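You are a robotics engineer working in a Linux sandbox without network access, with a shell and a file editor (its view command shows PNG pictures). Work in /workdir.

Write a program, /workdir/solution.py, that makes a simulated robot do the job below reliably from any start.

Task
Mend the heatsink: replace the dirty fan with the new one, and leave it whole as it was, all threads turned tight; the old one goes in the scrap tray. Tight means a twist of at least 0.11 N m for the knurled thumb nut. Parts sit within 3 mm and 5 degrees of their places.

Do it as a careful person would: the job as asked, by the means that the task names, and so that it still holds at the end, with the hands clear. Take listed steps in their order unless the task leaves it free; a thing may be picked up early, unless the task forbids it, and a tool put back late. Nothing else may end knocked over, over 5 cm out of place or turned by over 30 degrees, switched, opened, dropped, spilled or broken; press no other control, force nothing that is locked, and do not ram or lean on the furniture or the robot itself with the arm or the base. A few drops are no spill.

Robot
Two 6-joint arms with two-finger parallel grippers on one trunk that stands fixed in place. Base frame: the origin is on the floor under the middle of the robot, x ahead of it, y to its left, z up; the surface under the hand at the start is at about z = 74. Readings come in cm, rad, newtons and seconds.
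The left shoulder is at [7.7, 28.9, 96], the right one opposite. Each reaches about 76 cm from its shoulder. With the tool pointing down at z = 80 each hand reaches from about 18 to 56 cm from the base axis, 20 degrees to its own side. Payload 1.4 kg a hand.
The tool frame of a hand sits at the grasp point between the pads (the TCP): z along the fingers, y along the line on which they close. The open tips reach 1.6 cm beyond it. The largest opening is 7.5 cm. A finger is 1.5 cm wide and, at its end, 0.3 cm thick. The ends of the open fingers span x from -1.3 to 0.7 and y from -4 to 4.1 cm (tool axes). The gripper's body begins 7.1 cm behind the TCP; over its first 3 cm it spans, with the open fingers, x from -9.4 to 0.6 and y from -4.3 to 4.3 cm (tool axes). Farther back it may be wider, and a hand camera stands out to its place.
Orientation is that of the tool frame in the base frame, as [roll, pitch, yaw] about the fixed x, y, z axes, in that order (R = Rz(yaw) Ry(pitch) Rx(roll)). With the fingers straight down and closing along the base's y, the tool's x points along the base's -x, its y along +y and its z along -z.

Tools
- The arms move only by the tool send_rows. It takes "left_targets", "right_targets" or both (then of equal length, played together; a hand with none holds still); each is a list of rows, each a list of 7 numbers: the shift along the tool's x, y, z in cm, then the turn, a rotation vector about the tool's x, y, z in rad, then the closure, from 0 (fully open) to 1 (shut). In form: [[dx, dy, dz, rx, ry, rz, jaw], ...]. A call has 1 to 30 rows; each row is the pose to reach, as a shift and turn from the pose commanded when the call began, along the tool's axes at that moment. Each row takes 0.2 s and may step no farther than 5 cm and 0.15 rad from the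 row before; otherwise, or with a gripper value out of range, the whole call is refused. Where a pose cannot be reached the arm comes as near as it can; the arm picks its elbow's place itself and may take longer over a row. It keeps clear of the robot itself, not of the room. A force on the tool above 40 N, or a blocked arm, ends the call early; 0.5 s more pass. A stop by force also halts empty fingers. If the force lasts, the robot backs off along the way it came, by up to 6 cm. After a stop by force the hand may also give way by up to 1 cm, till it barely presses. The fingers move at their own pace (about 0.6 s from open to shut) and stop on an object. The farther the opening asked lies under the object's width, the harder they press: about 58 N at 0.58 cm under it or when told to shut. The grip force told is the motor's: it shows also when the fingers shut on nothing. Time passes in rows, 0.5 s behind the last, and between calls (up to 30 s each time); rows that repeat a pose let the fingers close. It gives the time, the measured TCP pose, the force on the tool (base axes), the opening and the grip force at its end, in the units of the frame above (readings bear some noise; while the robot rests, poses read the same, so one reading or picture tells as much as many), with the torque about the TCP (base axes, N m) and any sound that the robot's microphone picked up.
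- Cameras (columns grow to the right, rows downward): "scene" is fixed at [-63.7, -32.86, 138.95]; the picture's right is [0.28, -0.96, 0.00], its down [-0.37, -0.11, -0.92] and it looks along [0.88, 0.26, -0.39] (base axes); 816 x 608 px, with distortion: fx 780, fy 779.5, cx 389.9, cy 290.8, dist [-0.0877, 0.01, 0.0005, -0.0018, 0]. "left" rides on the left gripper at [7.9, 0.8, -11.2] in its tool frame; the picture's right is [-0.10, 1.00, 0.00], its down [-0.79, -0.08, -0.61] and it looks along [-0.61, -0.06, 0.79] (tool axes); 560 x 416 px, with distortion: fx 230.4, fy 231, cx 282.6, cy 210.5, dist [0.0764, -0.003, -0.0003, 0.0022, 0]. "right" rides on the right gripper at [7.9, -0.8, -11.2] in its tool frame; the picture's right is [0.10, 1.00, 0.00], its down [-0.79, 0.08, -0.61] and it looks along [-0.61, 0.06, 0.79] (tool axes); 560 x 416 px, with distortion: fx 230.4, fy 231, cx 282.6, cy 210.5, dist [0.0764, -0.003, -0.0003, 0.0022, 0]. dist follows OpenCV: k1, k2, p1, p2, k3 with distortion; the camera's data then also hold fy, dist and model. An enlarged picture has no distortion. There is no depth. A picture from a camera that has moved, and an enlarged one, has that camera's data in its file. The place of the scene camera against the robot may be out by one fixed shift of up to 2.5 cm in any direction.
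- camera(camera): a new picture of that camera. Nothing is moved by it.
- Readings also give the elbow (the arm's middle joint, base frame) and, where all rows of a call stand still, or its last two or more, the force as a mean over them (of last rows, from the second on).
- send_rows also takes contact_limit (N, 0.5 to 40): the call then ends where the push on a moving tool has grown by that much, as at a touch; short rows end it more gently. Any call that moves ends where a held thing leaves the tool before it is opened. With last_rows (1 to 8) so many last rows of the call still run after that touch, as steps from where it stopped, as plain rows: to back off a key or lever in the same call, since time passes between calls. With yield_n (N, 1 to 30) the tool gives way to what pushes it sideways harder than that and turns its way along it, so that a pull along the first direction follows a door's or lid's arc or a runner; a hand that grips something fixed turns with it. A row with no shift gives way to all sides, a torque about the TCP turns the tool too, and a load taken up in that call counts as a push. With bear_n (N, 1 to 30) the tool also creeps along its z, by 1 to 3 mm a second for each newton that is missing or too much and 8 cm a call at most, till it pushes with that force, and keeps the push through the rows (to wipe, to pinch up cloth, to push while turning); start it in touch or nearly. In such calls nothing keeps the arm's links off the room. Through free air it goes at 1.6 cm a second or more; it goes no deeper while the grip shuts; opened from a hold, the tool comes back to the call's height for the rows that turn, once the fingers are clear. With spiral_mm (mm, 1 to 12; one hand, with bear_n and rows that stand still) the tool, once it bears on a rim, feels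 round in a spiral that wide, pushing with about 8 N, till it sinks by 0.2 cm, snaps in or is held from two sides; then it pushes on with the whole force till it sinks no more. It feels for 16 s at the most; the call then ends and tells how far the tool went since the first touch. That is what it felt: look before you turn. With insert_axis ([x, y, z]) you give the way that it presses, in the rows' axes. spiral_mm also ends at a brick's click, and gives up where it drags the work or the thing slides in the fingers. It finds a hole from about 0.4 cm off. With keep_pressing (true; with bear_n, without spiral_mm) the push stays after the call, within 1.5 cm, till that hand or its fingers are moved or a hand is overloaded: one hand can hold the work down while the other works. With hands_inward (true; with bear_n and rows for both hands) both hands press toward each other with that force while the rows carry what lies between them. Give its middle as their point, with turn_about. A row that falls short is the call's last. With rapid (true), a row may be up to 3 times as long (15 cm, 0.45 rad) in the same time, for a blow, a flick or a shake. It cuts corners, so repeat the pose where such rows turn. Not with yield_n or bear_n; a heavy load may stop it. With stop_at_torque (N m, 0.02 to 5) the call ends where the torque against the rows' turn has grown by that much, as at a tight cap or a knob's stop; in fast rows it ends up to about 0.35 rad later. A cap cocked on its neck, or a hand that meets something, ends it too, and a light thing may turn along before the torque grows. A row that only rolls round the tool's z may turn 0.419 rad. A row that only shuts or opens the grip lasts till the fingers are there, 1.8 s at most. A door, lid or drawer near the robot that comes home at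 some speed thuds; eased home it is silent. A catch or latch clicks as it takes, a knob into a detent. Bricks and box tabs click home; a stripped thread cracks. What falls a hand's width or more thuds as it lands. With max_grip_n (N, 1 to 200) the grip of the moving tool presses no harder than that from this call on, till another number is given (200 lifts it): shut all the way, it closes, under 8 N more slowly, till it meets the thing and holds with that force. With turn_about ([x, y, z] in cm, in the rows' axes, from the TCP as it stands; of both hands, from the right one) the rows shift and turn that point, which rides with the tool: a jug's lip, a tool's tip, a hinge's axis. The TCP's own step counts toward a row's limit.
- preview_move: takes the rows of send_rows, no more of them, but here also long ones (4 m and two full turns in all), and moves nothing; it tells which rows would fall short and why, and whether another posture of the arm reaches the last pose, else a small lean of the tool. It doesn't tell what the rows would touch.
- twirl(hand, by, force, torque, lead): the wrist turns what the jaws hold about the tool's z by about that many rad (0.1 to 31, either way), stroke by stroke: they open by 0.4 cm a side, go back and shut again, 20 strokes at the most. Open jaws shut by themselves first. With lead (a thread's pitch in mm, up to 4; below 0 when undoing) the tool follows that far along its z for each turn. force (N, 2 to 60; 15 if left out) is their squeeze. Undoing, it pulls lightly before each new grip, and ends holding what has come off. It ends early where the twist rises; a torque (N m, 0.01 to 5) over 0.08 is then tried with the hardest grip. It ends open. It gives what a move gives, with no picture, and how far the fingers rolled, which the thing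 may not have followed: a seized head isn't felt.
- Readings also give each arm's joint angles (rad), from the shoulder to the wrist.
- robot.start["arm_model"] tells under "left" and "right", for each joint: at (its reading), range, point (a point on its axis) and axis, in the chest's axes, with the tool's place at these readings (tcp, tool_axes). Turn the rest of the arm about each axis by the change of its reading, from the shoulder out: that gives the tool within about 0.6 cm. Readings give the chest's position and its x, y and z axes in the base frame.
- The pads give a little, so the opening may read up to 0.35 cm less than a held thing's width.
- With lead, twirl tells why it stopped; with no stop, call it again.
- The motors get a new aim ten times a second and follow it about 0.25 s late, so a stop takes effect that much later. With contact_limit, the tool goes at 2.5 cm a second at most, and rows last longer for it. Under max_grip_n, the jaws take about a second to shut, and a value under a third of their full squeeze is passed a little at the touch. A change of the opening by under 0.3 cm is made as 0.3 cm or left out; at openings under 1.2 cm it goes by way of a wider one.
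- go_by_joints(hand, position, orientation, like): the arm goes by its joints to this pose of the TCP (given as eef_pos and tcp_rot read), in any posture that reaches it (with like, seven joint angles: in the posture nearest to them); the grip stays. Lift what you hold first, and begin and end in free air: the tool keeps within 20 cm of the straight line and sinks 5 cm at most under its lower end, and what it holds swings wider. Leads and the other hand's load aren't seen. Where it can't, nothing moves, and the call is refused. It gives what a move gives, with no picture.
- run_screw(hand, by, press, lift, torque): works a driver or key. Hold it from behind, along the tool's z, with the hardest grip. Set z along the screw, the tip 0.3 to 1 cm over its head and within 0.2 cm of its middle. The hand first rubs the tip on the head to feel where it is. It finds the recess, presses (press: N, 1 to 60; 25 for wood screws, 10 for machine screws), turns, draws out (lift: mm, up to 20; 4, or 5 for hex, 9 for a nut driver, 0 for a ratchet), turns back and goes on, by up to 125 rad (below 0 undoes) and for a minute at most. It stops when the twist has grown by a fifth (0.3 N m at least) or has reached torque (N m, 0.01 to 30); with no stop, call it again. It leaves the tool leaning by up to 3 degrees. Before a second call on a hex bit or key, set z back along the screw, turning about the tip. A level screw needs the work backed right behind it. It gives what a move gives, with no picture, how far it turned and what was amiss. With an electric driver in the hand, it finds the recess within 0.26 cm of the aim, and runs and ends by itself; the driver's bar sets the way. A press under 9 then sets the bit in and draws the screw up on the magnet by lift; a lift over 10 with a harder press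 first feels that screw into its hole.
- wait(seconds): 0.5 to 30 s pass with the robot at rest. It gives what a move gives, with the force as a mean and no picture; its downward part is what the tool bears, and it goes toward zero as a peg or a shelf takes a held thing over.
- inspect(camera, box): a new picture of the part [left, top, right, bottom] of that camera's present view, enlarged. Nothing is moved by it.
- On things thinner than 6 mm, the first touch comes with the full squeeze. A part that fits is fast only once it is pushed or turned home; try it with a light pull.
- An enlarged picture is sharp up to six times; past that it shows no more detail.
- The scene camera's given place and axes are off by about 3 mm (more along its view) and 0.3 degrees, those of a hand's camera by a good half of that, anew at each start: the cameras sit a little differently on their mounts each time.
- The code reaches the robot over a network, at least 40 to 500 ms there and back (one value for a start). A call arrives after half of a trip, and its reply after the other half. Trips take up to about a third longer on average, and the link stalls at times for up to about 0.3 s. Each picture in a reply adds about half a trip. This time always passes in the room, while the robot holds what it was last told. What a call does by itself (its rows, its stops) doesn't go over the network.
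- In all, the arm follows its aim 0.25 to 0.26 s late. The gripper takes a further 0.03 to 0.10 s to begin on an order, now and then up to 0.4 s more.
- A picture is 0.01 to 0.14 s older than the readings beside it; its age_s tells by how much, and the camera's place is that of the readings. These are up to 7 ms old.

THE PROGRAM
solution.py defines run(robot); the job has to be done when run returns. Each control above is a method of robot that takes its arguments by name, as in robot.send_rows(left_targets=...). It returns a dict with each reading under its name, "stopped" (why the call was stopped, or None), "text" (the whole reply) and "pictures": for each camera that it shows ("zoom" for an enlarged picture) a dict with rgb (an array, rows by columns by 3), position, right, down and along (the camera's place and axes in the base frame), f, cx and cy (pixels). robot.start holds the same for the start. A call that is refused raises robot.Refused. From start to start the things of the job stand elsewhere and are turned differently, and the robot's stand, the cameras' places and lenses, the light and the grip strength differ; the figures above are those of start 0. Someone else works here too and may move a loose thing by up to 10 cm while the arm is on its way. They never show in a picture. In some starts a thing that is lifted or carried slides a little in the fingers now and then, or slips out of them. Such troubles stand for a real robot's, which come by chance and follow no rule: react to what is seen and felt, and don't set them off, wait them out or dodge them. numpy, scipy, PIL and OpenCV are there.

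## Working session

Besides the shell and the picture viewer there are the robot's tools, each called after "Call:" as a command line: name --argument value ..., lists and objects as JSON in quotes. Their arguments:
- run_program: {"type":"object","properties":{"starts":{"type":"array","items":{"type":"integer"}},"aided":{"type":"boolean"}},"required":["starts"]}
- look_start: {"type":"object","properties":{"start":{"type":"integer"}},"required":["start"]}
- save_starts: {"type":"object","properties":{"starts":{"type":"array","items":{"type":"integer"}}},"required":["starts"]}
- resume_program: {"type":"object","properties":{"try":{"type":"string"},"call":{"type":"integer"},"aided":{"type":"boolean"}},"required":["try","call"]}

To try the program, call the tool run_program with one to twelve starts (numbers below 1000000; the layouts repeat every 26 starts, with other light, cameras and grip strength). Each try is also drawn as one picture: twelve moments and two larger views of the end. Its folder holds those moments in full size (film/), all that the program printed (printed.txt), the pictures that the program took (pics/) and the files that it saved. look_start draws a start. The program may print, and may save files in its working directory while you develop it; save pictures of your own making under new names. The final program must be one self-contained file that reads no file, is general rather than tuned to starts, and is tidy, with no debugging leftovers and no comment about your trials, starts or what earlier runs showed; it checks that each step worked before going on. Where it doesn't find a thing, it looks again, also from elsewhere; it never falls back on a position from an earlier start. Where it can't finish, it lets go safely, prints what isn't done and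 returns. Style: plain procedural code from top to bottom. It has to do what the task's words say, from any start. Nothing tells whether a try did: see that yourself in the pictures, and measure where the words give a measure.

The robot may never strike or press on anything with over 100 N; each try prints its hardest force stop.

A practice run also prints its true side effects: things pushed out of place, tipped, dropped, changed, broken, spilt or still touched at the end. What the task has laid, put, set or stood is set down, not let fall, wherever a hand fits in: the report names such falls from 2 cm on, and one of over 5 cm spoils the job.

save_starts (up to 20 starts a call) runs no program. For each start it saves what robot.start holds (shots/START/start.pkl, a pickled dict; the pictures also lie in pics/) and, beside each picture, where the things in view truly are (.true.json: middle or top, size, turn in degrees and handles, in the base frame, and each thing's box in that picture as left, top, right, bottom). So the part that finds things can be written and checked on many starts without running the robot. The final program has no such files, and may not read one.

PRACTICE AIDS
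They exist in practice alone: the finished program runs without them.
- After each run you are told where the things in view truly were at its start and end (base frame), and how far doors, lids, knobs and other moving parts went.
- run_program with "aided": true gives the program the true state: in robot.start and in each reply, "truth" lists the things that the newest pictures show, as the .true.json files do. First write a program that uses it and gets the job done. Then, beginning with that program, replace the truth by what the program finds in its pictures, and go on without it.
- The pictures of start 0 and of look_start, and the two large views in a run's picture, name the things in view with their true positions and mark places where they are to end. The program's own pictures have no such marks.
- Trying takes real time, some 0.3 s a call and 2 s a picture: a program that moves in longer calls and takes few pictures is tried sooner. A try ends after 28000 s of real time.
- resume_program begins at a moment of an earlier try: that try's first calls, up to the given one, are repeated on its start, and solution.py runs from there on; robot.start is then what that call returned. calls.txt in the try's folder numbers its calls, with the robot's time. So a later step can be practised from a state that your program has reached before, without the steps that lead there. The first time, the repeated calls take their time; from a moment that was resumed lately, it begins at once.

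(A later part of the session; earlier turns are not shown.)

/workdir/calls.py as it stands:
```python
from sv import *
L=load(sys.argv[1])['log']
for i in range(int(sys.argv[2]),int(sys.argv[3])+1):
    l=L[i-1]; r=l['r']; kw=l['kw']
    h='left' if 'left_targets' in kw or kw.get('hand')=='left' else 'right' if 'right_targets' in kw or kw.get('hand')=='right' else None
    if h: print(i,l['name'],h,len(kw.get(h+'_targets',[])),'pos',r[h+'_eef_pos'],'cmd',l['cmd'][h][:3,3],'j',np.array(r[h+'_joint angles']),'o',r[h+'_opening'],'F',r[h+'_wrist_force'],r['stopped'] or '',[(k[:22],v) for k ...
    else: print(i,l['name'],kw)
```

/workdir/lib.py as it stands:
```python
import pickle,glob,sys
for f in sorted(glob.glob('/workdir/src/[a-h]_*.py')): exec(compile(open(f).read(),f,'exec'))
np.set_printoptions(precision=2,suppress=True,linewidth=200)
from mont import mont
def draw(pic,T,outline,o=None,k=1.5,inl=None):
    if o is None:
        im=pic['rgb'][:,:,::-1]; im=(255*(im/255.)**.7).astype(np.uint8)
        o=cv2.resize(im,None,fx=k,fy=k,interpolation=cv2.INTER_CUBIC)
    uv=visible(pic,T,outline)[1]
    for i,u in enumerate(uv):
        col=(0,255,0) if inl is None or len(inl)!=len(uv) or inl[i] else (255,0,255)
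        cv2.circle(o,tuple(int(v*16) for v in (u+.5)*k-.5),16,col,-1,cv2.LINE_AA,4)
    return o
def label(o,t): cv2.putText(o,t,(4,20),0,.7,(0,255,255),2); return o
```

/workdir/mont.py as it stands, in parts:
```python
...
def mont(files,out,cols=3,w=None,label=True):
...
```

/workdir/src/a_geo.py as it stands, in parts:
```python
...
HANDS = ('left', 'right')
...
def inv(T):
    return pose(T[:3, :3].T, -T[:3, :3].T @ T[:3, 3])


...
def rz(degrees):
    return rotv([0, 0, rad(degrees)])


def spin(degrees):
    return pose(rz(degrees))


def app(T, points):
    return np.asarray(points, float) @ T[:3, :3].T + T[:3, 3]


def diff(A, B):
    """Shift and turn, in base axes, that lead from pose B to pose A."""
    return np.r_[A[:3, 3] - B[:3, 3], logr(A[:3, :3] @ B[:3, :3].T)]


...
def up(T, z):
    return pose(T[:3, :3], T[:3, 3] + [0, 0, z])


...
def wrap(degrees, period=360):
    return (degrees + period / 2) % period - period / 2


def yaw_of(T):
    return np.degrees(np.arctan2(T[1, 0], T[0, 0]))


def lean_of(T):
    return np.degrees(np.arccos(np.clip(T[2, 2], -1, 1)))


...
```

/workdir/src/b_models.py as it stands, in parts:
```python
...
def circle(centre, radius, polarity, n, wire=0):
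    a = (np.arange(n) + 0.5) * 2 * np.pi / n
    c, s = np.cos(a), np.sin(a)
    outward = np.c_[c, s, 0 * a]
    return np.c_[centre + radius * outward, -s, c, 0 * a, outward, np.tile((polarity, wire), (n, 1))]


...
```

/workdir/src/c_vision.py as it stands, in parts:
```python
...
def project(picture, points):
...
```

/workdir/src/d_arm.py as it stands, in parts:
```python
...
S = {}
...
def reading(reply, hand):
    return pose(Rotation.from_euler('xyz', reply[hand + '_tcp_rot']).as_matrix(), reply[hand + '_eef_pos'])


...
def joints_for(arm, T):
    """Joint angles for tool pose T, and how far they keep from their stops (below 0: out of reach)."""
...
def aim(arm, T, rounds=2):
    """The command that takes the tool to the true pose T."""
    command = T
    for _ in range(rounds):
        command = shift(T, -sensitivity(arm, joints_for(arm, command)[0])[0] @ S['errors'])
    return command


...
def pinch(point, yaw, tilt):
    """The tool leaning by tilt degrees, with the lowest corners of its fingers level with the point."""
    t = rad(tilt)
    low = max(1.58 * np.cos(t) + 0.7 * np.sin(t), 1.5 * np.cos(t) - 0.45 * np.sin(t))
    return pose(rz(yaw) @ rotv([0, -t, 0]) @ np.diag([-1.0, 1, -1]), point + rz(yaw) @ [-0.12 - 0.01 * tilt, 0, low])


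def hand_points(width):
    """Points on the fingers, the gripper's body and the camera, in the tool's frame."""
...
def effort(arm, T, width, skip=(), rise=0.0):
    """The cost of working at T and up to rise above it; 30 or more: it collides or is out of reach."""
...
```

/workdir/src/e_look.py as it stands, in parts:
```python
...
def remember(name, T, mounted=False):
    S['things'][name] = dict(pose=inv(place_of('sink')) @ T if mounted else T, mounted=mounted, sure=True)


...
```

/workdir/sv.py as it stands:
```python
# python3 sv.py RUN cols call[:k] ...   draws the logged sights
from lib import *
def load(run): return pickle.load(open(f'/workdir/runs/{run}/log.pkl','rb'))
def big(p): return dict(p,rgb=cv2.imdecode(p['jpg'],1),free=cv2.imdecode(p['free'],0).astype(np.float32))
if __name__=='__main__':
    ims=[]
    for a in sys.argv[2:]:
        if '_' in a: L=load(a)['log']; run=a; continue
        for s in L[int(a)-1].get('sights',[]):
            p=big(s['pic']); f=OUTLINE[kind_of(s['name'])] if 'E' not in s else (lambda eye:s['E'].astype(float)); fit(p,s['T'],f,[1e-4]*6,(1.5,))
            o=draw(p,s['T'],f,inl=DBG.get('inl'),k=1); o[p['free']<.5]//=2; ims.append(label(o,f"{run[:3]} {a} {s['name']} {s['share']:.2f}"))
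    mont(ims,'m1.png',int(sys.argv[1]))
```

View /workdir/runs/038_start318/film.png

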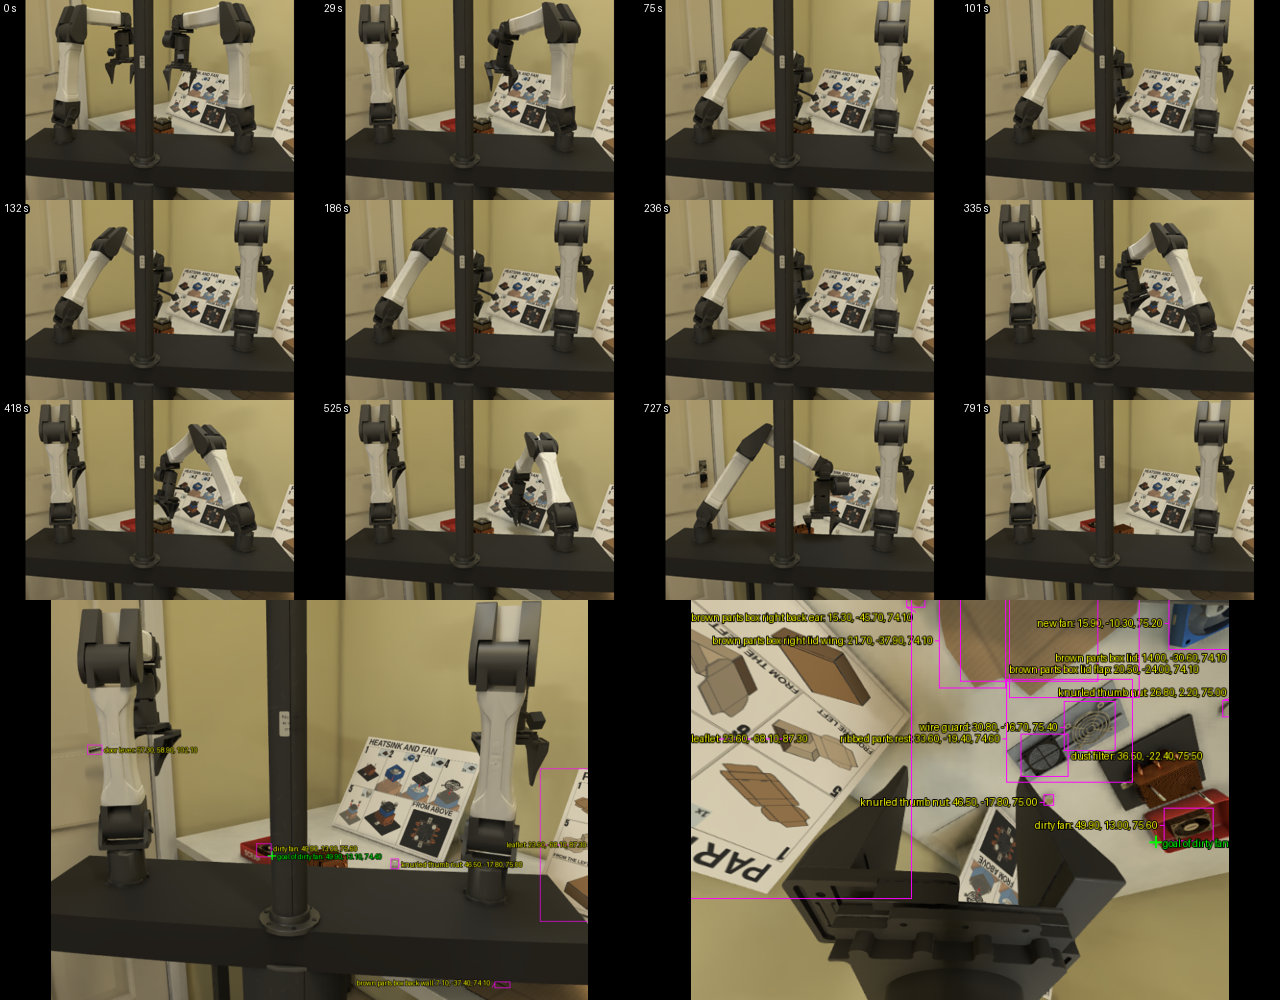

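```bash
cd /workdir; python3 sv.py 3 038_start318 361 374 390; python3 calls.py 038_start318 375 390 | cut -c1-260
```

```text
375 send_rows left 11 pos [18.5, -9.25, 86.68] cmd [23.61 -5.28 92.23] j [ 1.3   0.6   0.    1.47  1.09  1.41 -1.67] o 7.45 F [-0.3, 3.3, -0.2]  [('left hand out of reach', "row 8 (row 8: the arm would meet the robot's body; short by 0.7 cm and 0.07 rad)")]
376 wait {'seconds': 0.5}
377 send_rows left 6 pos [18.37, -9.14, 89.02] cmd [18.5  -9.25 86.68] j [ 1.3   0.59  0.    1.4   1.19  1.41 -1.67] o 7.45 F [2.0, -4.8, -1.7]  
378 send_rows left 1 pos [18.2, -9.17, 89.14] cmd [18.5  -9.25 89.68] j [ 1.31  0.59  0.    1.39  1.2   1.4  -1.67] o 7.45 F [-1.6, 3.4, -1.2]  
379 go_by_joints left 0 pos [18.32, -9.14, 89.18] cmd [18.28 -9.16 89.41] j [ 1.3   0.59  0.    1.39  1.2   1.4  -1.67] o 7.45 F [0.8, 0.1, -1.0]  
380 send_rows left 30 pos [25.83, 32.32, 100.54] cmd [18.28 -9.16 89.41] j [-0.04 -0.1   0.    1.82  1.44  1.57 -0.33] o 7.45 F [-3.2, -1.0, -1.3]  
381 send_rows left 6 pos [26.78, 36.54, 101.31] cmd [ 25.94  32.33 100.65] j [-0.25 -0.01  0.    1.71  1.47  1.58 -0.26] o 7.45 F [-1.1, -0.8, -0.9]  
382 send_rows right 26 pos [18.52, -12.26, 86.83] cmd [ 25.61 -37.35 101.47] j [ 1.03 -0.04  0.    2.31  1.    1.42 -1.84] o 7.49 F [-1.2, -2.1, 4.1]  [('right hand out of reac', "row 23 (row 23: the arm would meet the robot's body; short by 0.8 cm and 0.0 rad
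383 wait {'seconds': 0.5}
384 send_rows right 6 pos [18.61, -12.05, 89.27] cmd [ 18.52 -12.26  86.83] j [ 1.03 -0.08  0.    2.24  1.1   1.42 -1.85] o 7.49 F [-0.1, 0.2, -1.2]  
385 send_rows right 1 pos [18.58, -11.8, 89.45] cmd [ 18.52 -12.26  89.83] j [ 1.03 -0.08  0.    2.23  1.1   1.41 -1.86] o 7.49 F [-2.7, -4.1, -1.9]  
386 go_by_joints right 0 pos [18.66, -12.03, 89.67] cmd [ 18.6  -12.04  89.84] j [ 1.03 -0.09  0.    2.23  1.12  1.42 -1.85] o 7.49 F [1.2, 1.3, -0.7]  
387 send_rows right 25 pos [25.59, -37.34, 101.48] cmd [ 18.6  -12.04  89.84] j [-0.28 -0.06  0.    1.75  1.47  1.58 -0.36] o 7.49 F [0.5, 0.3, 0.4]  
388 send_rows left 30 pos [20.33, -3.94, 86.95] cmd [ 26.76  36.47 101.39] j [ 1.15  0.44  0.    1.71  1.    1.25 -1.54] o 7.45 F [-0.9, 0.4, -0.4]  
389 send_rows left 7 pos [19.51, -9.49, 84.77] cmd [20.19 -3.97 86.98] j [ 1.2   0.7   0.    1.4   1.16  1.23 -1.86] o 7.45 F [0.3, 0.5, 0.3]  
390 inspect {'camera': 'left', 'box': [192, 35, 353, 209]}
```

View /workdir/m1.png

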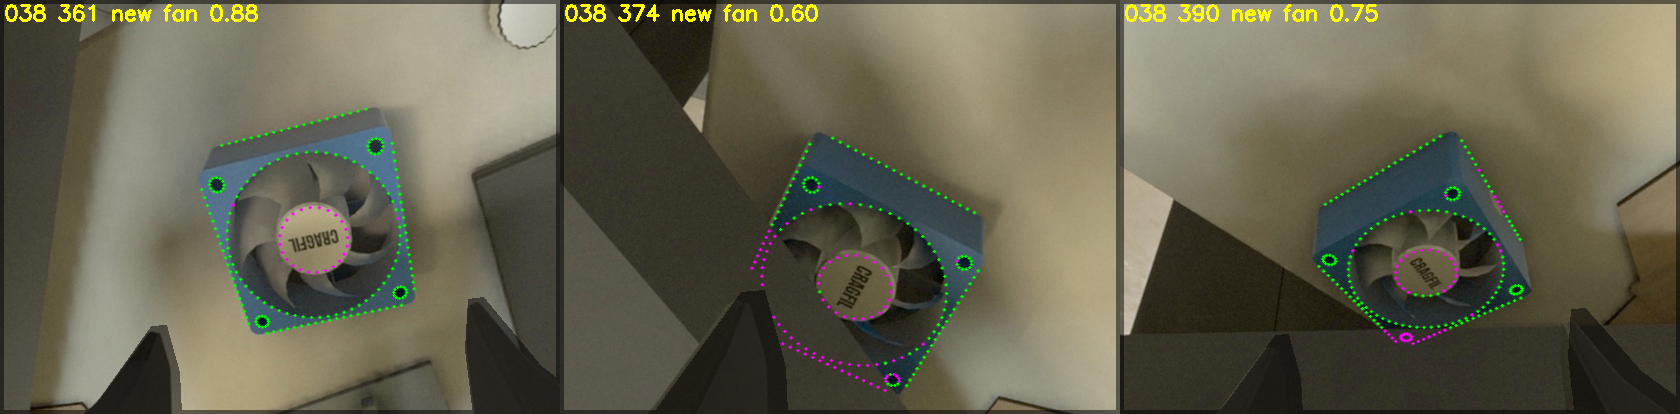

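```bash
cd /workdir; cat > t19.py <<'E'
from sv import *
ims=[]
for run,c in (('038_start318',369),('038_start318',370),('038_start318',371),('038_start318',372),('038_start318',373),('038_start318',374),('038_start318',390),('038_start319',316),('038_start319',318),('038_start319',311)):
    L=load(run)['log']
    for s in L[c-1].get('sights',[]):
        p=big(s['pic']); print(run,c,p['camera'][:3,3],s['T'][:3,3],yaw_of(s['T']))
        o=(255*(p['rgb'][:,:,::-1]/255.)**.5).astype(np.uint8).copy()
        for (x,z),col in (((15,86),(0,255,0)),((15,80),(0,0,255)),((16,86),(255,0,0)),((14,86),(255,255,0))):
            P=np.array([(x,y,z) for y in np.arange(-25,5,.2)]); ok=app(inv(p['camera']),P)[:,2]>1
            for u in project(p,P[ok]): 
                if abs(u).max()<2000: cv2.circle(o,(int(u[0]),int(u[1])),1,col,-1)
        ims.append(label(o,f'{run} {c}'))
mont(ims,'m1.png',3)
E
python3 t19.py; python3 - <<'E'
import json,glob
for f in glob.glob('/workdir/shots/7/pics/*right.true.json'):
    for t in json.load(open(f)) if isinstance(json.load(open(f)),list) else json.load(open(f)).get('things',[]):
        if 'fan' in str(t.get('name')): print(t)
E
```

```text
038_start318 374 [ 28.34   1.94 103.52] [ 17.12 -10.    74.07] 32.895807759295835
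038_start318 390 [31.95 -9.03 92.56] [17.08 -9.94 74.34] 32.38582533285309
038_start319 316 [ 16.08 -11.92  93.35] [ 19.1  -12.37  74.15] 61.730094713094665
038_start319 318 [ 16.07 -11.85  90.5 ] [ 19.1  -12.37  74.16] 61.73707416124651
038_start319 311 [28.08 -0.15 92.17] [ 19.14 -12.45  74.12] 61.62554564891135
{'name': 'new fan', 'centre': [19.5, -11.9, 75.2], 'size': [6.0, 6.0, 2.5], 'yaw': -116.0, 'tilt': 0, 'foot_top_z': [74.0, 76.5], 'box': [248, 15, 311, 87]}
{'name': 'dirty fan', 'centre': [38.2, -1.4, 81.0], 'size': [6.0, 6.0, 2.5], 'yaw': -135.0, 'tilt': 0, 'foot_top_z': [79.8, 82.3], 'box': [307, 171, 358, 214]}
```

View /workdir/m1.png

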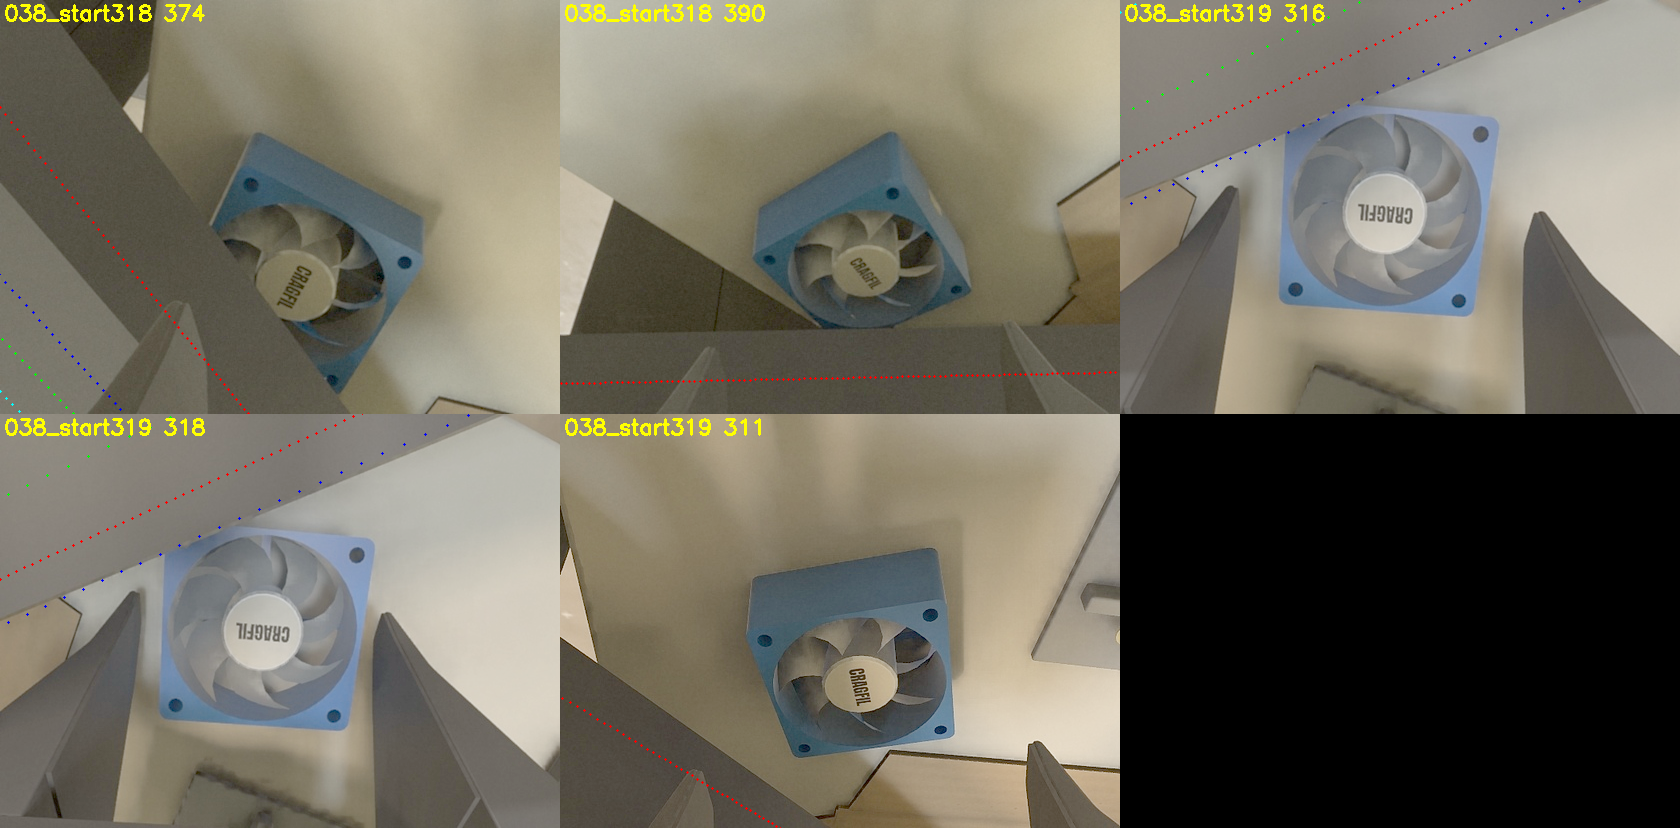

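```bash
cd /workdir; for d in runs/027* runs/029* runs/031* runs/038*; do echo "${d:5} $(grep MISHAP $d/notes.txt | sed -e 's/ MISHAP//' -e 's/@.*//' -e 's/the //g' -e 's/, approached.*//' | awk '{k=$0; sub(/^\[[0-9]+\]/,"",k); if(!(k in s)){s[k]=1; printf "%s| ",$0}}' | cut -c1-330)"; done; python3 - <<'E'
import json,glob
out=[]
for s in range(26):
    for f in glob.glob(f'/workdir/shots/{s}/pics/*.true.json'):
        j=json.load(open(f)); j=j if isinstance(j,list) else j.get('things',[])
        t=[t for t in j if t.get('name')=='new fan']
        if t: out.append((s,t[0]['centre'][:2],t[0]['yaw'])); break
print(sorted(out,key=lambda o:o[1][0]))
E
```

```text
027_start104 [185] second nut does not show on its stud | [190] heatsink is not where it was | [271] rest is not where it was | [336] new fan is not where it was | 
027_start106 [206] second nut does not show on its stud | [210] heatsink is not where it was | [419] new fan does not go onto studs | [634] new fan is not where it was | 
027_start108 [15] left hand out of reach| 
027_start110 [178] hand is held up | [182] heatsink is not where it was | [340] tray is not where it was | [378] new fan is not where it was | [427] new fan is nowhere to be seen | 
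027_start115 [208] second nut does not show on its stud | [212] heatsink has moved | [242] heatsink is not where it was | [302] rest is not where it was | [340] no arm can take dirty fan there | 
027_start119 [218] heatsink has moved | [229] heatsink is not where it was | 
027_start120 [187] heatsink is not where it was | [310] rest is not where it was | [343] tray is not where it was | [354] no arm can take new fan there | 
027_start122 [22] left hand out of reach| [175] hand is held up | [179] second nut does not show on its stud | [186] second nut is not where it was | [205] no arm can take second nut there | 
027_start126 [220] heatsink is not where it was | [262] rest is not where it was | [330] left hand out of reach| 
027_start129 [202] second nut does not show on its stud | [206] heatsink is not where it was | [259] rest is not where it was | [332] tray has moved | [336] tray is not where it was | [357] new fan is not where it was | 
029_start104 [314] new fan is not where it was | [350] left hand out of reach| [387] right hand out of reach| 
029_start106 [218] left hand out of reach| 
029_start108 [461] filter does not go onto studs | [741] second nut does not show on its stud | 
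029_start110 [583] second nut has not taken thread | 
029_start115 [287] heatsink is not where it was | 
029_start119 [268] filter is not where it was | 
029_start120 [272] rest is not where it was | [578] second nut is not where it was | [587] no arm can take second nut there | 
029_start122 [418] new fan does not go onto studs | [814] second nut does not show on its stud | 
029_start126 [249] rest is not where it was | [319] left hand out of reach| [333] stopped in row 4 (left hand): held thing left tool; commanded pose is now measured one | [342] new fan is not where it was | [369] right hand out of reach| [384] no arm can take new fan there | 
029_start129 [292] filter is not where it was | [308] rest is not where it was | 
031_start104 [316] new fan is not where it was | 
031_start106 [335] no arm can take second nut there | 
031_start108 [277] fingers did not close well on filter | 
031_start115 [306] heatsink is not where it was | 
031_start119 [303] fingers did not close well on dirty fan | 
031_start120 
031_start126 [316] left hand out of reach| 
031_start201 
031_start202 [288] heatsink is not where it was | 
031_start205 
038_start312 
038_start313 [392] fingers did not close well on filter | 
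038_start314 
038_start315 [307] tray is not where it was | 
038_start316 
038_start317 [265] fingers did not close well on guard | [306] fingers did not close well on filter | 
038_start318 [314] fingers did not close well on dirty fan | [366] new fan is not where it was | [375] left hand out of reach| [382] right hand out of reach| [390] no arm can take new fan there | 
038_start319 [391] new fan does not go onto studs | 
038_start320 [247] second nut is not where it was | [499] first nut does not show on its stud | 
038_start321 [277] fingers did not close well on filter | 
[(7, [19.5, -11.9], -116.0), (0, [20.5, -9.7], -87.0), (25, [20.6, -14.1], 1.0), (16, [20.7, -7.3], -130.0), (12, [21.1, -5.9], -68.0), (18, [21.6, -22.0], 116.0), (3, [22.9, -13.7], 98.0), (21, [23.2, -7.6], 139.0), (6, [23.5, -5.9], -145.0), (14, [24.2, -5.7], -159.0), (22, [25.2, -4.7], 52.0), (24, [25.3, -19.1], -67.0), (8, [25.4, -2.7], -25.0), (9, [26.9, -15.5], 131.0), (19, [27.3, -12.2], 137.0), (15, [27.5, -21.1], -49.0), (20, [27.8, -17.3], -138.0), (17, [27.9, -5.2], -51.0), (4, [29.0, -19.4], -148.0), (23, [29.1, -18.4], -141.0), (5, [29.7, -9.4], -19.0), (1, [29.9, 1.9], 8.0), (10, [30.5, 0.9], 121.0), (13, [30.8, -13.4], -34.0), (2, [32.8, 0.5], 69.0), (11, [33.5, -15.9], 44.0)]
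```

```bash
cd /workdir; cat > t20.py <<'E'
from sv import *
import glob,os
for d in sorted(glob.glob('runs/029*')+glob.glob('runs/031*')+glob.glob('runs/038*')):
    L=load(d[5:])['log']
    for i,l in enumerate(L[:330]):
        kw=l.get('kw',{})
        h='left' if 'left_targets' in kw else 'right' if 'right_targets' in kw else None
        if h and 'max_grip_n' in kw and abs(kw[h+'_targets'][0][6]-(1-3.6/7.5))<.01 and l['r'][h+'_eef_pos'][2]<79.5:
            a=L[i-1]['r']; b=l['r']; cmd=l['cmd'][h][:3,3]
            pre=next(L[k]['r'] for k in range(i-2,0,-1) if h+'_eef_pos' in L[k]['r'] and L[k]['name']=='send_rows')
            s=next((L[k]['sights'][0] for k in range(i+1,i+4) if L[k].get('sights')),None)
            hs=L[i-2].get('sights',[None])[-1]
            T=reading(a,h)
            print(d[5:8],d[-3:],i+1,h[0],'cmd',cmd.round(1),'lag',np.round(np.array(a[h+'_eef_pos'])-cmd,2),'dF',np.round(np.array(a[h+'_wrist_force'])-pre[h+'_wrist_force'],1),'open',np.round(np.array(b[h+'_eef_pos'])-a[h+'_eef_pos'],2),'tilt',int(180-lean_of(T)),'hs %.2f'%hs['share'] if hs else '', 'after',(diff(s['T'],s['expected'])[:3]*10).round(0) if s else '', round(s['share'],2) if s else '')
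E
python3 t20.py | sed -e 's/  */ /g'
```

```text
029 104 122 r cmd [27.1 4.5 77.2] lag [-0.01 0.02 0.27] dF [-0.4 0. 0.8] open [-0.01 -0.11 -0.11] tilt 16 hs 0.67 after [ 1. -0. 0.] 0.89
029 104 232 r cmd [30.5 7.9 77.1] lag [ 0.01 -0.05 0.33] dF [-1. 0.3 0.6] open [ 0.01 0.09 -0.03] tilt 16 hs 0.65 after [-0. -0. -0.] 0.89
029 106 132 l cmd [33.6 10.4 76. ] lag [0.08 0.11 0.45] dF [-0.4 -3.2 2.8] open [ 0.08 -0.12 -0.15] tilt 10 hs 0.53 after [2. 1. 0.] 0.73
029 106 260 l cmd [41.3 18.9 76. ] lag [0.11 0.01 0.53] dF [-1.8 0.9 2. ] open [-0.2 0.05 -0.14] tilt 9 hs 0.65 after [ 1. -1. 1.] 0.85
029 108 126 r cmd [ 34. -10.9 76.5] lag [0.06 0.09 0.35] dF [0.6 1.2 0. ] open [-0.05 -0.02 -0.2 ] tilt 14 hs 0.68 after [ 1. 0. -0.] 0.8
029 108 233 r cmd [38.2 -6.8 76.5] lag [-0.03 0.07 0.28] dF [-1.8 -2.5 1.2] open [ 0.14 -0.07 -0.03] tilt 14 hs 0.61 after [ 1. -1. -0.] 0.73
029 110 131 l cmd [26.7 4.3 76. ] lag [ 0.03 -0.16 0.84] dF [-0.8 1.2 5. ] open [0. 0.02 0.03] tilt 11 hs 0.62 after [-2. -1. 1.] 0.57
029 110 241 r cmd [31. 4.5 76.1] lag [-0.04 0.1 0.4 ] dF [0.3 0.8 0.3] open [ 0. -0.03 -0.05] tilt 9 hs 0.64 after [ 1. 1. -0.] 0.86
029 115 130 r cmd [38.5 -7.1 76.2] lag [ 0.06 -0.04 0.2 ] dF [-1.5 -0.3 -1.8] open [-0.1 0.03 -0.03] tilt 13 hs 0.52 after [-1. -2. 0.] 0.74
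029 115 236 r cmd [41.7 -3.7 76.4] lag [0.16 0.1 0.36] dF [-1.2 0.1 -0.4] open [ 0.02 -0.02 0. ] tilt 12 hs 0.67 after [ 1. 1. -0.] 0.77
029 119 127 r cmd [ 52.3 -26.1 76. ] lag [0.04 0.18 0.31] dF [-1.7 0. 0.6] open [ 0.12 -0.05 -0.01] tilt 9 hs 0.69 after [ 0. 2. -0.] 0.92
029 119 226 r cmd [ 48.5 -28.8 76. ] lag [0.1 0.36 0.35] dF [-1.6 0.2 2.5] open [ 0.02 -0.19 -0.04] tilt 9 hs 0.70 after [ 2. 4. -0.] 0.8
029 120 127 r cmd [26.4 3.2 76.8] lag [-0.04 0.12 0.36] dF [-0.6 -2. -1.5] open [ 0.16 0.07 -0.05] tilt 15 hs 0.79 after [ 1. -1. 1.] 0.89
029 120 229 r cmd [29.4 6.1 76.8] lag [0.04 0.01 0.22] dF [-6. -7.2 0.3] open [-0.03 0.12 0.05] tilt 15 hs 0.65 after [-1. -0. 0.] 0.8
029 122 129 r cmd [ 26.8 -12.8 76.5] lag [0.04 0.08 0.28] dF [-0.9 -0.2 3.1] open [-0.08 -0.14 -0.2 ] tilt 14 hs 0.58 after [ 0. 0. -0.] 0.8
029 122 234 r cmd [ 29.5 -16.8 76.4] lag [ 0.01 -0.05 0.3 ] dF [-2.6 -0.3 4. ] open [ 0.01 -0.01 0.03] tilt 14 hs 0.68 after [-0. 0. -0.] 0.83
029 126 130 l cmd [28.7 3.3 76.9] lag [ 0.2 -0.12 0.37] dF [-0.4 0.4 2. ] open [-0.02 -0.01 0. ] tilt 17 hs 0.66 after [-0. -1. 1.] 0.75
029 126 232 l cmd [31.9 -1.8 76.9] lag [-0. -0.15 0.46] dF [-2.5 4. 3.7] open [ 0.01 0.14 -0.45] tilt 17 hs 0.57 after [-1. -2. 1.] 0.83
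029 129 136 l cmd [26.2 -7.5 76.9] lag [0.18 0.01 0.4 ] dF [-1. 0.8 3.3] open [-0.01 0. -0.01] tilt 16 hs 0.50 after [2. 0. 1.] 0.73
029 129 247 r cmd [ 28.5 -12.7 76.2] lag [0.03 0.19 0.31] dF [-1. -1.4 3.7] open [-0.04 -0.1 -0.14] tilt 10 hs 0.56 after [-0. 1. -0.] 0.82
031 104 123 r cmd [ 49.5 -12.3 76.8] lag [0.04 0.19 0.25] dF [ 1.6 0.1 -0.6] open [-0.08 -0.07 -0.1 ] tilt 15 hs 0.61 after [-1. 1. -1.] 0.92
031 104 223 r cmd [52.9 -5. 76.9] lag [0.06 0.19 0.48] dF [7.8 4.5 0.1] open [-0.11 -0.11 -0.44] tilt 16 hs 0.69 after [ 0. 1. -1.] 0.95
031 106 144 l cmd [33.8 10.2 76.3] lag [0.21 0.01 0.26] dF [ 2.7 -1.9 0.3] open [-0.07 0.02 -0.12] tilt 10 hs 0.69 after [ 2. 2. -0.] 0.91
031 108 134 r cmd [41.1 -4. 76.6] lag [0.02 0.06 0.41] dF [-1. 0.8 2.1] open [-0.08 0.04 -0.1 ] tilt 14 hs 0.63 after [-1. 1. 0.] 0.8
031 108 237 r cmd [45.6 0.5 76.8] lag [0.11 0.06 0.47] dF [6.3 4.5 2. ] open [-0.12 0.07 -0.14] tilt 15 hs 0.52 after [-0. 0. -1.] 0.62
031 115 141 r cmd [40.3 -4.9 76.2] lag [0.16 0.13 0.32] dF [2.6 2.5 2.6] open [-0.07 -0.05 -0.15] tilt 13 hs 0.61 after [0. 1. 0.] 0.76
031 115 246 r cmd [47.8 2.8 76.3] lag [0.06 0.17 0.32] dF [13.5 9.7 -0.8] open [ 0.05 -0.08 -0.07] tilt 13 hs 0.72 after [ 1. 0. -0.] 0.75
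031 119 127 r cmd [43.5 -3.1 76. ] lag [0.03 0.05 0.29] dF [3.4 1.5 1.4] open [-0.04 -0.06 -0.13] tilt 8 hs 0.66 after [-1. 2. 0.] 0.88
031 119 229 r cmd [ 54.2 -30.4 76.2] lag [0.01 0.02 0.29] dF [ 8.6 -0.3 -0.4] open [-0.1 0.08 -0.29] tilt 9 hs 0.68 after [ 1. 1. -1.] 0.86
031 120 136 r cmd [ 49.4 -12.2 76.7] lag [0.04 0.16 0.35] dF [1.1 0.9 0.5] open [0.07 0.03 0. ] tilt 15 hs 0.64 after [-0. 2. -1.] 0.96
031 120 236 r cmd [29.9 6.2 76.6] lag [0.1 0. 0.3] dF [-2. -1.8 -1.9] open [-0.06 0.05 -0.02] tilt 15 hs 0.65 after [ 1. -1. 0.] 0.89
031 126 130 l cmd [31.8 -2. 76.8] lag [ 0.17 -0.08 0.48] dF [-1.7 2.8 2.6] open [-0.01 0. 0.01] tilt 17 hs 0.69 after [ 3. -0. 1.] 0.81
031 126 238 l cmd [29. 3.6 76.7] lag [ 0.2 -0.1 0.54] dF [ 0.2 -0.1 3.7] open [-0.06 0.13 -0.21] tilt 17 hs 0.60 after [3. 0. 1.] 0.74
031 201 142 l cmd [28.7 -3. 76.4] lag [-0.02 0.04 0.38] dF [-1. 1.9 1.6] open [ 0.03 0.03 -0.1 ] tilt 14 hs 0.62 after [1. 1. 1.] 0.79
031 201 300 r cmd [38. 5.1 76.3] lag [0.03 0.07 0.36] dF [ 1. -0.7 2.5] open [ 0. 0. -0.09] tilt 9 hs 0.68 after [ 1. -0. -0.] 0.83
031 202 123 r cmd [36.6 -0.6 76.5] lag [0.05 0.01 0.31] dF [-2.5 -1.5 -0.9] open [ 0.03 0.03 -0.01] tilt 14 hs 0.60 after [ 0. 0. -0.] 0.72
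031 202 231 r cmd [30.9 -7.3 76.4] lag [0. 0.06 0.31] dF [1.7 1.7 0.2] open [-0.03 -0.05 -0.03] tilt 13 hs 0.65 after [ 0. -1. -0.] 0.87
031 205 126 r cmd [39.2 -6.7 76.5] lag [0.02 0.05 0.27] dF [1.6 0.5 2.1] open [0.02 0.02 0.03] tilt 13 hs 0.62 after [ 0. -0. -0.] 0.75
031 205 226 r cmd [44.7 -0.6 76.6] lag [0.01 0.06 0.32] dF [1.6 1. 1.6] open [ 0.09 -0.11 -0.13] tilt 13 hs 0.68 after [ 0. -0. -1.] 0.79
038 312 127 r cmd [ 48.3 -13.9 76.7] lag [-0.11 0.08 0.3 ] dF [-0.8 0. 0.3] open [ 0. 0. -0.16] tilt 15 hs 0.69 after [-2. 1. -1.] 0.97
038 312 237 r cmd [27.7 4.8 77.1] lag [-0.08 0.04 0.26] dF [-1.4 0. 1.9] open [-0.01 0.01 0.01] tilt 16 hs 0.68 after [-1. -1. 0.] 0.85
038 313 131 l cmd [34.7 9.8 76.3] lag [0.04 0.14 0.36] dF [-1.8 1.8 2.2] open [-0.04 0.04 -0.34] tilt 16 hs 0.57 after [0. 3. 0.] 0.62
038 313 261 l cmd [39.1 15. 76.6] lag [ 0.12 -0.1 0.55] dF [ 0.1 -0.1 4.1] open [ 0. -0.03 -0.09] tilt 10 hs 0.66 after [-0. -2. 1.] 0.93
038 314 148 l cmd [34.1 10.1 76.2] lag [ 0.2 -0.02 0.37] dF [-0.9 -0.5 3.1] open [-0.13 0.02 -0.18] tilt 10 hs 0.62 after [ 2. -0. -0.] 0.92
038 315 124 r cmd [27.5 -3.9 76.4] lag [0.01 0.02 0.34] dF [-2.2 -0.9 3.2] open [-0.05 0.02 0.02] tilt 14 hs 0.65 after [ 0. -0. 1.] 0.95
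038 315 230 r cmd [33.3 3.1 76.6] lag [0.05 0.03 0.34] dF [ 1.3 2.3 -1. ] open [ 0.03 -0.05 -0.13] tilt 14 hs 0.58 after [ 1. -2. 1.] 0.89
038 316 125 r cmd [ 33.3 -11.7 76.6] lag [0.01 0.12 0.29] dF [-0.8 0.1 3.4] open [ 0.02 -0.06 -0.07] tilt 14 hs 0.72 after [-1. 1. -0.] 0.88
038 316 231 r cmd [41. -3.5 76.8] lag [0. 0.02 0.35] dF [-1.1 -0.7 2. ] open [-0.03 0. -0.04] tilt 14 hs 0.63 after [ 0. 1. -1.] 0.76
038 317 139 l cmd [30. -1.5 76.6] lag [ 0.09 -0.01 0.3 ] dF [-0.5 0.3 -0.7] open [ 0.02 0.06 -0.08] tilt 15 hs 0.57 after [-1. 2. -0.] 0.67
038 317 251 r cmd [34.2 3.7 76.7] lag [-0.02 0.1 0.28] dF [-1.1 -0.8 -0.3] open [ 0. -0.02 -0.19] tilt 15 hs 0.57 after [-1. -1. 0.] 0.9
038 318 136 l cmd [26.7 2.7 76.3] lag [ 0.15 -0.03 0.39] dF [-4.2 3.1 3. ] open [-0.03 -0.02 0.04] tilt 12 hs 0.71 after [ 1. -0. 0.] 0.72
038 318 248 r cmd [ 46.5 -18.5 75.9] lag [0.03 0.15 0.31] dF [-2.4 -0.5 0. ] open [-0.07 -0.05 -0.09] tilt 8 hs 0.68 after [-1. 2. 0.] 0.91
038 319 124 r cmd [ 47.4 -13.7 76.3] lag [0.06 0.21 0.25] dF [-0.2 0.1 0.6] open [ 0.01 -0.05 -0.01] tilt 14 hs 0.59 after [-1. 2. -0.] 0.89
038 319 226 r cmd [29.5 6.7 76.9] lag [-0. 0.21 0.26] dF [ 1.4 -0.7 -0.4] open [-0.01 -0.08 -0.09] tilt 15 hs 0.51 after [-1. 2. 0.] 0.86
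038 320 134 l cmd [29.7 5.9 76.1] lag [ 0.1 -0.04 0.36] dF [-0.7 -0.9 3.3] open [-0.07 0.04 -0.11] tilt 14 hs 0.73 after [ 2. 1. -0.] 0.66
038 320 245 r cmd [ 49.1 -29.9 76.3] lag [0.28 0.27 0.59] dF [-1.5 -0.2 -0.1] open [-0.13 0.01 -0.25] tilt 14 hs 0.67 after [-0. 23. 0.] 0.36
038 320 274 r cmd [ 49.1 -29.7 75.5] lag [ 0.02 -0.11 0.25] dF [-0.9 -0.4 1.8] open [0.06 0.01 0.02] tilt 0 hs 0.67 after [ 1. -1. -0.] 0.68
038 320 290 r cmd [ 48. -30. 76.4] lag [0.04 0.02 0.17] dF [-0.8 -0.9 0.7] open [ 0.01 -0.01 0.01] tilt 53 hs 0.63 after [-4. 0. -0.] 0.69
038 321 129 r cmd [36.8 -0.6 76.7] lag [-0.02 0.03 0.35] dF [-0.9 1.2 0.2] open [ 0.02 -0.02 -0.05] tilt 15 hs 0.62 after [ 1. -0. -0.] 0.74
038 321 237 r cmd [32.4 -5.2 76.5] lag [0.12 0.11 0.38] dF [ 1.7 2.9 -0.3] open [-0.01 -0.03 -0.03] tilt 16 hs 0.63 after [ 2. -0. 0.] 0.79
```

```bash
cd /workdir; cat > t21.py <<'E'
from sv import *
S.update(pickle.load(open('runs/038_start318/ck357.pkl','rb')))
L=load('038_start318')['log']; T=L[389]['sights'][0]['T']@spin(180); remember('new fan',T); print(T[:3,3],yaw_of(T))
res=[]
for hand in HANDS:
  arm=S[hand]
  for side in range(0,360,90):
    for tilt in (0,16,31,37,45,50,-10,-22,-34,-40,-48):
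      for off in (0,-1.8,1.8):
        for h in (0.9,1.4):
          G=T@pinch(rz(side)@np.array([off,0,h]),side,tilt)
          cmd=aim(arm,G,1); m=min(joints_for(arm,up(cmd,z))[1] for z in (0,3.5))
          P=app(G,hand_points(7.5)); Pc=app(cmd,hand_points(7.5))
          slab=(P[:,2]>79.5)&(P[:,2]<86.5)
          if m>0.05 and P[:,2].min()>73.8: res.append((round(P[slab,0].min(),1),round(Pc[slab,0].min(),1),round(P[P[:,2]<86.5,0].min(),1),hand,int(wrap(yaw_of(T)+side)),tilt,off,h,round(m,2),round(effort(arm,G,7.5,('new fan',),3.5),1),(G@arm['mount'])[:3,3].round(0)))
for r in sorted(res,key=lambda r:-r[0])[:30]: print(*r)
E
python3 t21.py
```

```text
[17.08 -9.94 74.34] -147.61417466714693
17.9 16.9 15.4 left 32 -40 1.8 0.9 0.83 139.6 [19. -7. 90.]
17.9 16.9 15.4 left 32 -40 1.8 1.4 0.83 134.6 [19. -7. 91.]
17.9 17.5 15.4 right 32 -40 1.8 0.9 0.29 140.6 [20. -9. 90.]
17.9 17.5 15.4 right 32 -40 1.8 1.4 0.27 135.9 [20. -9. 91.]
17.4 16.5 15.4 left 32 -34 1.8 0.9 0.85 140.6 [18. -8. 91.]
17.4 16.5 15.4 left 32 -34 1.8 1.4 0.85 135.6 [18. -8. 91.]
17.4 17.0 15.4 right 32 -34 1.8 0.9 0.51 140.0 [ 19. -10.  91.]
17.4 17.0 15.4 right 32 -34 1.8 1.4 0.49 135.0 [ 19. -10.  91.]
16.5 15.6 15.5 left 32 -22 1.8 0.9 0.72 143.2 [ 16. -10.  90.]
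16.5 16.0 15.5 right 32 -22 1.8 0.9 0.95 142.4 [ 17. -11.  90.]
16.3 15.3 15.5 left 32 -22 1.8 1.4 0.72 138.2 [ 16. -10.  91.]
16.3 15.4 13.8 left 32 -40 0 0.9 0.83 146.2 [18. -8. 90.]
16.3 15.4 13.8 left 32 -40 0 1.4 0.83 141.2 [18. -8. 91.]
16.3 15.7 15.5 right 32 -22 1.8 1.4 0.92 137.4 [ 17. -11.  91.]
16.3 16.0 13.8 right 32 -40 0 0.9 0.41 146.1 [ 19. -10.  90.]
16.3 16.0 13.8 right 32 -40 0 1.4 0.38 141.3 [ 19. -10.  91.]
15.9 15.0 13.9 left 32 -34 0 0.9 0.76 146.3 [17. -9. 91.]
15.9 15.0 13.9 left 32 -34 0 1.4 0.76 141.3 [17. -9. 91.]
15.9 15.5 13.9 right 32 -34 0 0.9 0.62 145.6 [ 18. -10.  91.]
15.9 15.5 13.9 right 32 -34 0 1.4 0.59 140.6 [ 18. -10.  91.]
15.7 14.6 15.7 left -147 50 -1.8 0.9 0.5 136.8 [31. -2. 78.]
15.7 14.6 15.7 left -147 50 -1.8 1.4 0.5 131.8 [31. -2. 79.]
15.6 14.7 15.6 left 32 -10 1.8 0.9 0.6 146.3 [ 13. -11.  89.]
15.6 14.7 15.6 left 32 -10 1.8 1.4 0.6 141.3 [ 13. -11.  90.]
15.6 15.1 15.6 right 32 -10 1.8 0.9 0.95 145.5 [ 14. -13.  89.]
15.6 15.1 15.6 right 32 -10 1.8 1.4 0.95 140.5 [ 14. -13.  90.]
15.1 14.0 15.1 left -147 45 -1.8 0.9 0.55 137.4 [31. -2. 79.]
15.1 14.0 15.1 left -147 45 -1.8 1.4 0.54 132.4 [31. -2. 80.]
15.0 14.1 14.0 left 32 -22 0 0.9 0.65 147.1 [ 14. -11.  90.]
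15.0 14.5 14.0 right 32 -22 0 0.9 1.03 146.3 [ 15. -12.  90.]
```

```bash
cd /workdir; for d in runs/031* runs/038*; do echo -n "${d:5} "; grep -E "grasp|close well" $d/notes.txt | sed -e 's/MISHAP the fingers did not close well on the/!!/' -e 's/@.*//' | awk '{ if ($0 ~ /grasp/) {gsub(/[\[\]]/," "); printf "%.1f ", $NF} else printf "(%s) ", $3}'; echo; done; python3 calls.py 038_start313 384 400 | cut -c1-200
```

```text
031_start104 -0.4 -0.1 0.5 
031_start106 
031_start108 -0.3 -2.9 (filter) -0.8 1.5 1.0 2.4 (filter) 0.7 2.0 2.5 0.6 
031_start115 1.6 -1.3 1.8 -1.4 -1.0 0.3 -0.5 -0.5 
031_start119 -0.1 -0.2 3.7 (dirty) 1.3 1.4 -0.7 -0.3 1.4 -1.5 
031_start120 0.1 1.1 -0.1 -1.1 -0.8 0.3 2.2 -1.5 
031_start126 -0.3 -0.1 0.7 1.2 -0.7 1.3 0.0 1.3 
031_start201 -0.4 -0.9 1.8 1.2 0.2 -1.4 -0.2 -1.0 
031_start202 0.3 -0.2 -1.0 -0.5 1.1 1.3 1.6 -0.7 
031_start205 -0.1 -0.8 -1.5 -0.3 0.4 0.8 0.8 0.8 
038_start312 0.0 -0.7 -0.5 -1.0 0.9 -0.9 0.1 0.5 
038_start313 -2.1 0.7 -1.3 -0.5 -2.1 (filter) -0.7 1.9 0.1 0.2 
038_start314 -0.8 -0.2 -1.1 -1.2 -1.0 2.0 -0.1 -1.2 
038_start315 0.3 -0.4 -2.0 1.3 1.0 -0.1 -2.4 -2.2 
038_start316 1.7 0.3 -1.1 0.5 1.4 0.7 -0.9 0.3 
038_start317 -1.5 (guard) -0.3 2.6 (filter) 0.4 -1.2 -0.4 -0.1 1.6 -0.7 1.1 
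038_start318 -1.1 -0.8 -4.0 (dirty) -4.0 (dirty) 0.4 
038_start319 -1.3 -0.9 0.7 -0.9 
038_start320 -1.0 0.7 0.3 -1.4 0.8 0.8 -0.7 -0.0 -0.1 
038_start321 -0.2 -2.7 (filter) -1.9 2.6 0.9 1.0 -1.3 -0.1 -0.3 
384 send_rows left 8 pos [46.75, -12.26, 79.17] cmd [ 46.71 -12.19  81.89] j [ 0.79  1.05  0.    1.07  0.43  1.52 -0.01] o 7.5 F [0.8, -1.2, -0.3]  
385 inspect {'camera': 'left', 'box': [153, 47, 400, 226]}
386 send_rows left 4 pos [46.68, -12.3, 78.45] cmd [ 46.73 -12.16  78.71] j [ 0.79  1.06  0.    1.07  0.41  1.52 -0.01] o 7.5 F [-5.9, 5.9, 1.3]  
387 send_rows left 2 pos [46.83, -12.19, 78.33] cmd [ 46.73 -12.14  78.11] j [ 0.79  1.06  0.    1.07  0.41  1.52 -0.01] o 7.5 F [-0.7, 0.5, 0.8]  
388 send_rows left 2 pos [46.76, -12.13, 78.1] cmd [ 46.82 -11.97  77.84] j [ 0.79  1.07  0.    1.07  0.41  1.53 -0.01] o 7.5 F [0.5, 0.4, 1.0]  
389 send_rows left 2 pos [46.76, -12.13, 78.1] cmd [ 46.71 -11.96  77.66] j [ 0.79  1.07  0.    1.07  0.41  1.53 -0.01] o 7.5 F [-0.1, -0.8, 1.1]  
390 send_rows left 2 pos [46.62, -12.1, 77.88] cmd [ 46.64 -12.02  77.67] j [ 0.79  1.07  0.    1.08  0.41  1.53 -0.01] o 7.5 F [0.1, -0.6, 0.4]  
391 send_rows left 1 pos [46.6, -12.12, 77.93] cmd [ 46.54 -12.1   77.67] j [ 0.79  1.07  0.    1.08  0.41  1.53 -0.01] o 7.5 F [-3.2, 2.9, -0.9]  
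392 send_rows left 1 pos [46.59, -12.07, 77.88] cmd [ 46.54 -12.1   77.88] j [ 0.79  1.07  0.    1.08  0.41  1.53 -0.01] o 5.91 F [-3.0, 3.9, 0.0]  
393 wait {'seconds': 0.5}
394 send_rows left 1 pos [46.61, -12.06, 77.9] cmd [ 46.54 -12.1   77.88] j [ 0.79  1.07  0.    1.08  0.41  1.53 -0.01] o 7.5 F [-0.3, 0.0, 0.3]  
395 send_rows left 6 pos [46.49, -11.93, 80.17] cmd [ 46.54 -12.1   77.88] j [ 0.79  1.03  0.    1.04  0.49  1.53 -0.01] o 7.5 F [-3.0, 3.3, -0.8]  
396 send_rows left 1 pos [46.45, -11.77, 80.19] cmd [ 46.54 -12.1   80.88] j [ 0.79  1.03  0.    1.04  0.5   1.53 -0.01] o 7.5 F [-0.6, 0.1, -1.0]  
397 send_rows left 30 pos [32.16, 25.6, 96.78] cmd [ 46.58 -11.83  80.76] j [ 0.14  0.    0.    1.86  1.13  1.51 -0.05] o 7.5 F [-2.9, 0.0, -2.6]  
398 send_rows left 12 pos [27.8, 37.49, 101.26] cmd [32.09 25.56 96.92] j [-0.31 -0.02  0.    1.71  1.42  1.51 -0.31] o 7.5 F [-0.6, -1.0, -0.5]  
399 send_rows right 30 pos [43.93, 4.08, 91.95] cmd [ 28.19 -37.33 101.7 ] j [0.73 0.74 0.   1.07 0.91 1.57 0.03] o 7.5 F [-8.2, -7.1, -2.3]  
400 send_rows right 4 pos [44.34, 5.42, 91.25] cmd [43.77  4.24 91.73] j [0.74 0.79 0.   1.02 0.9  1.57 0.02] o 7.5 F [-3.4, -3.2, -1.7]  
```

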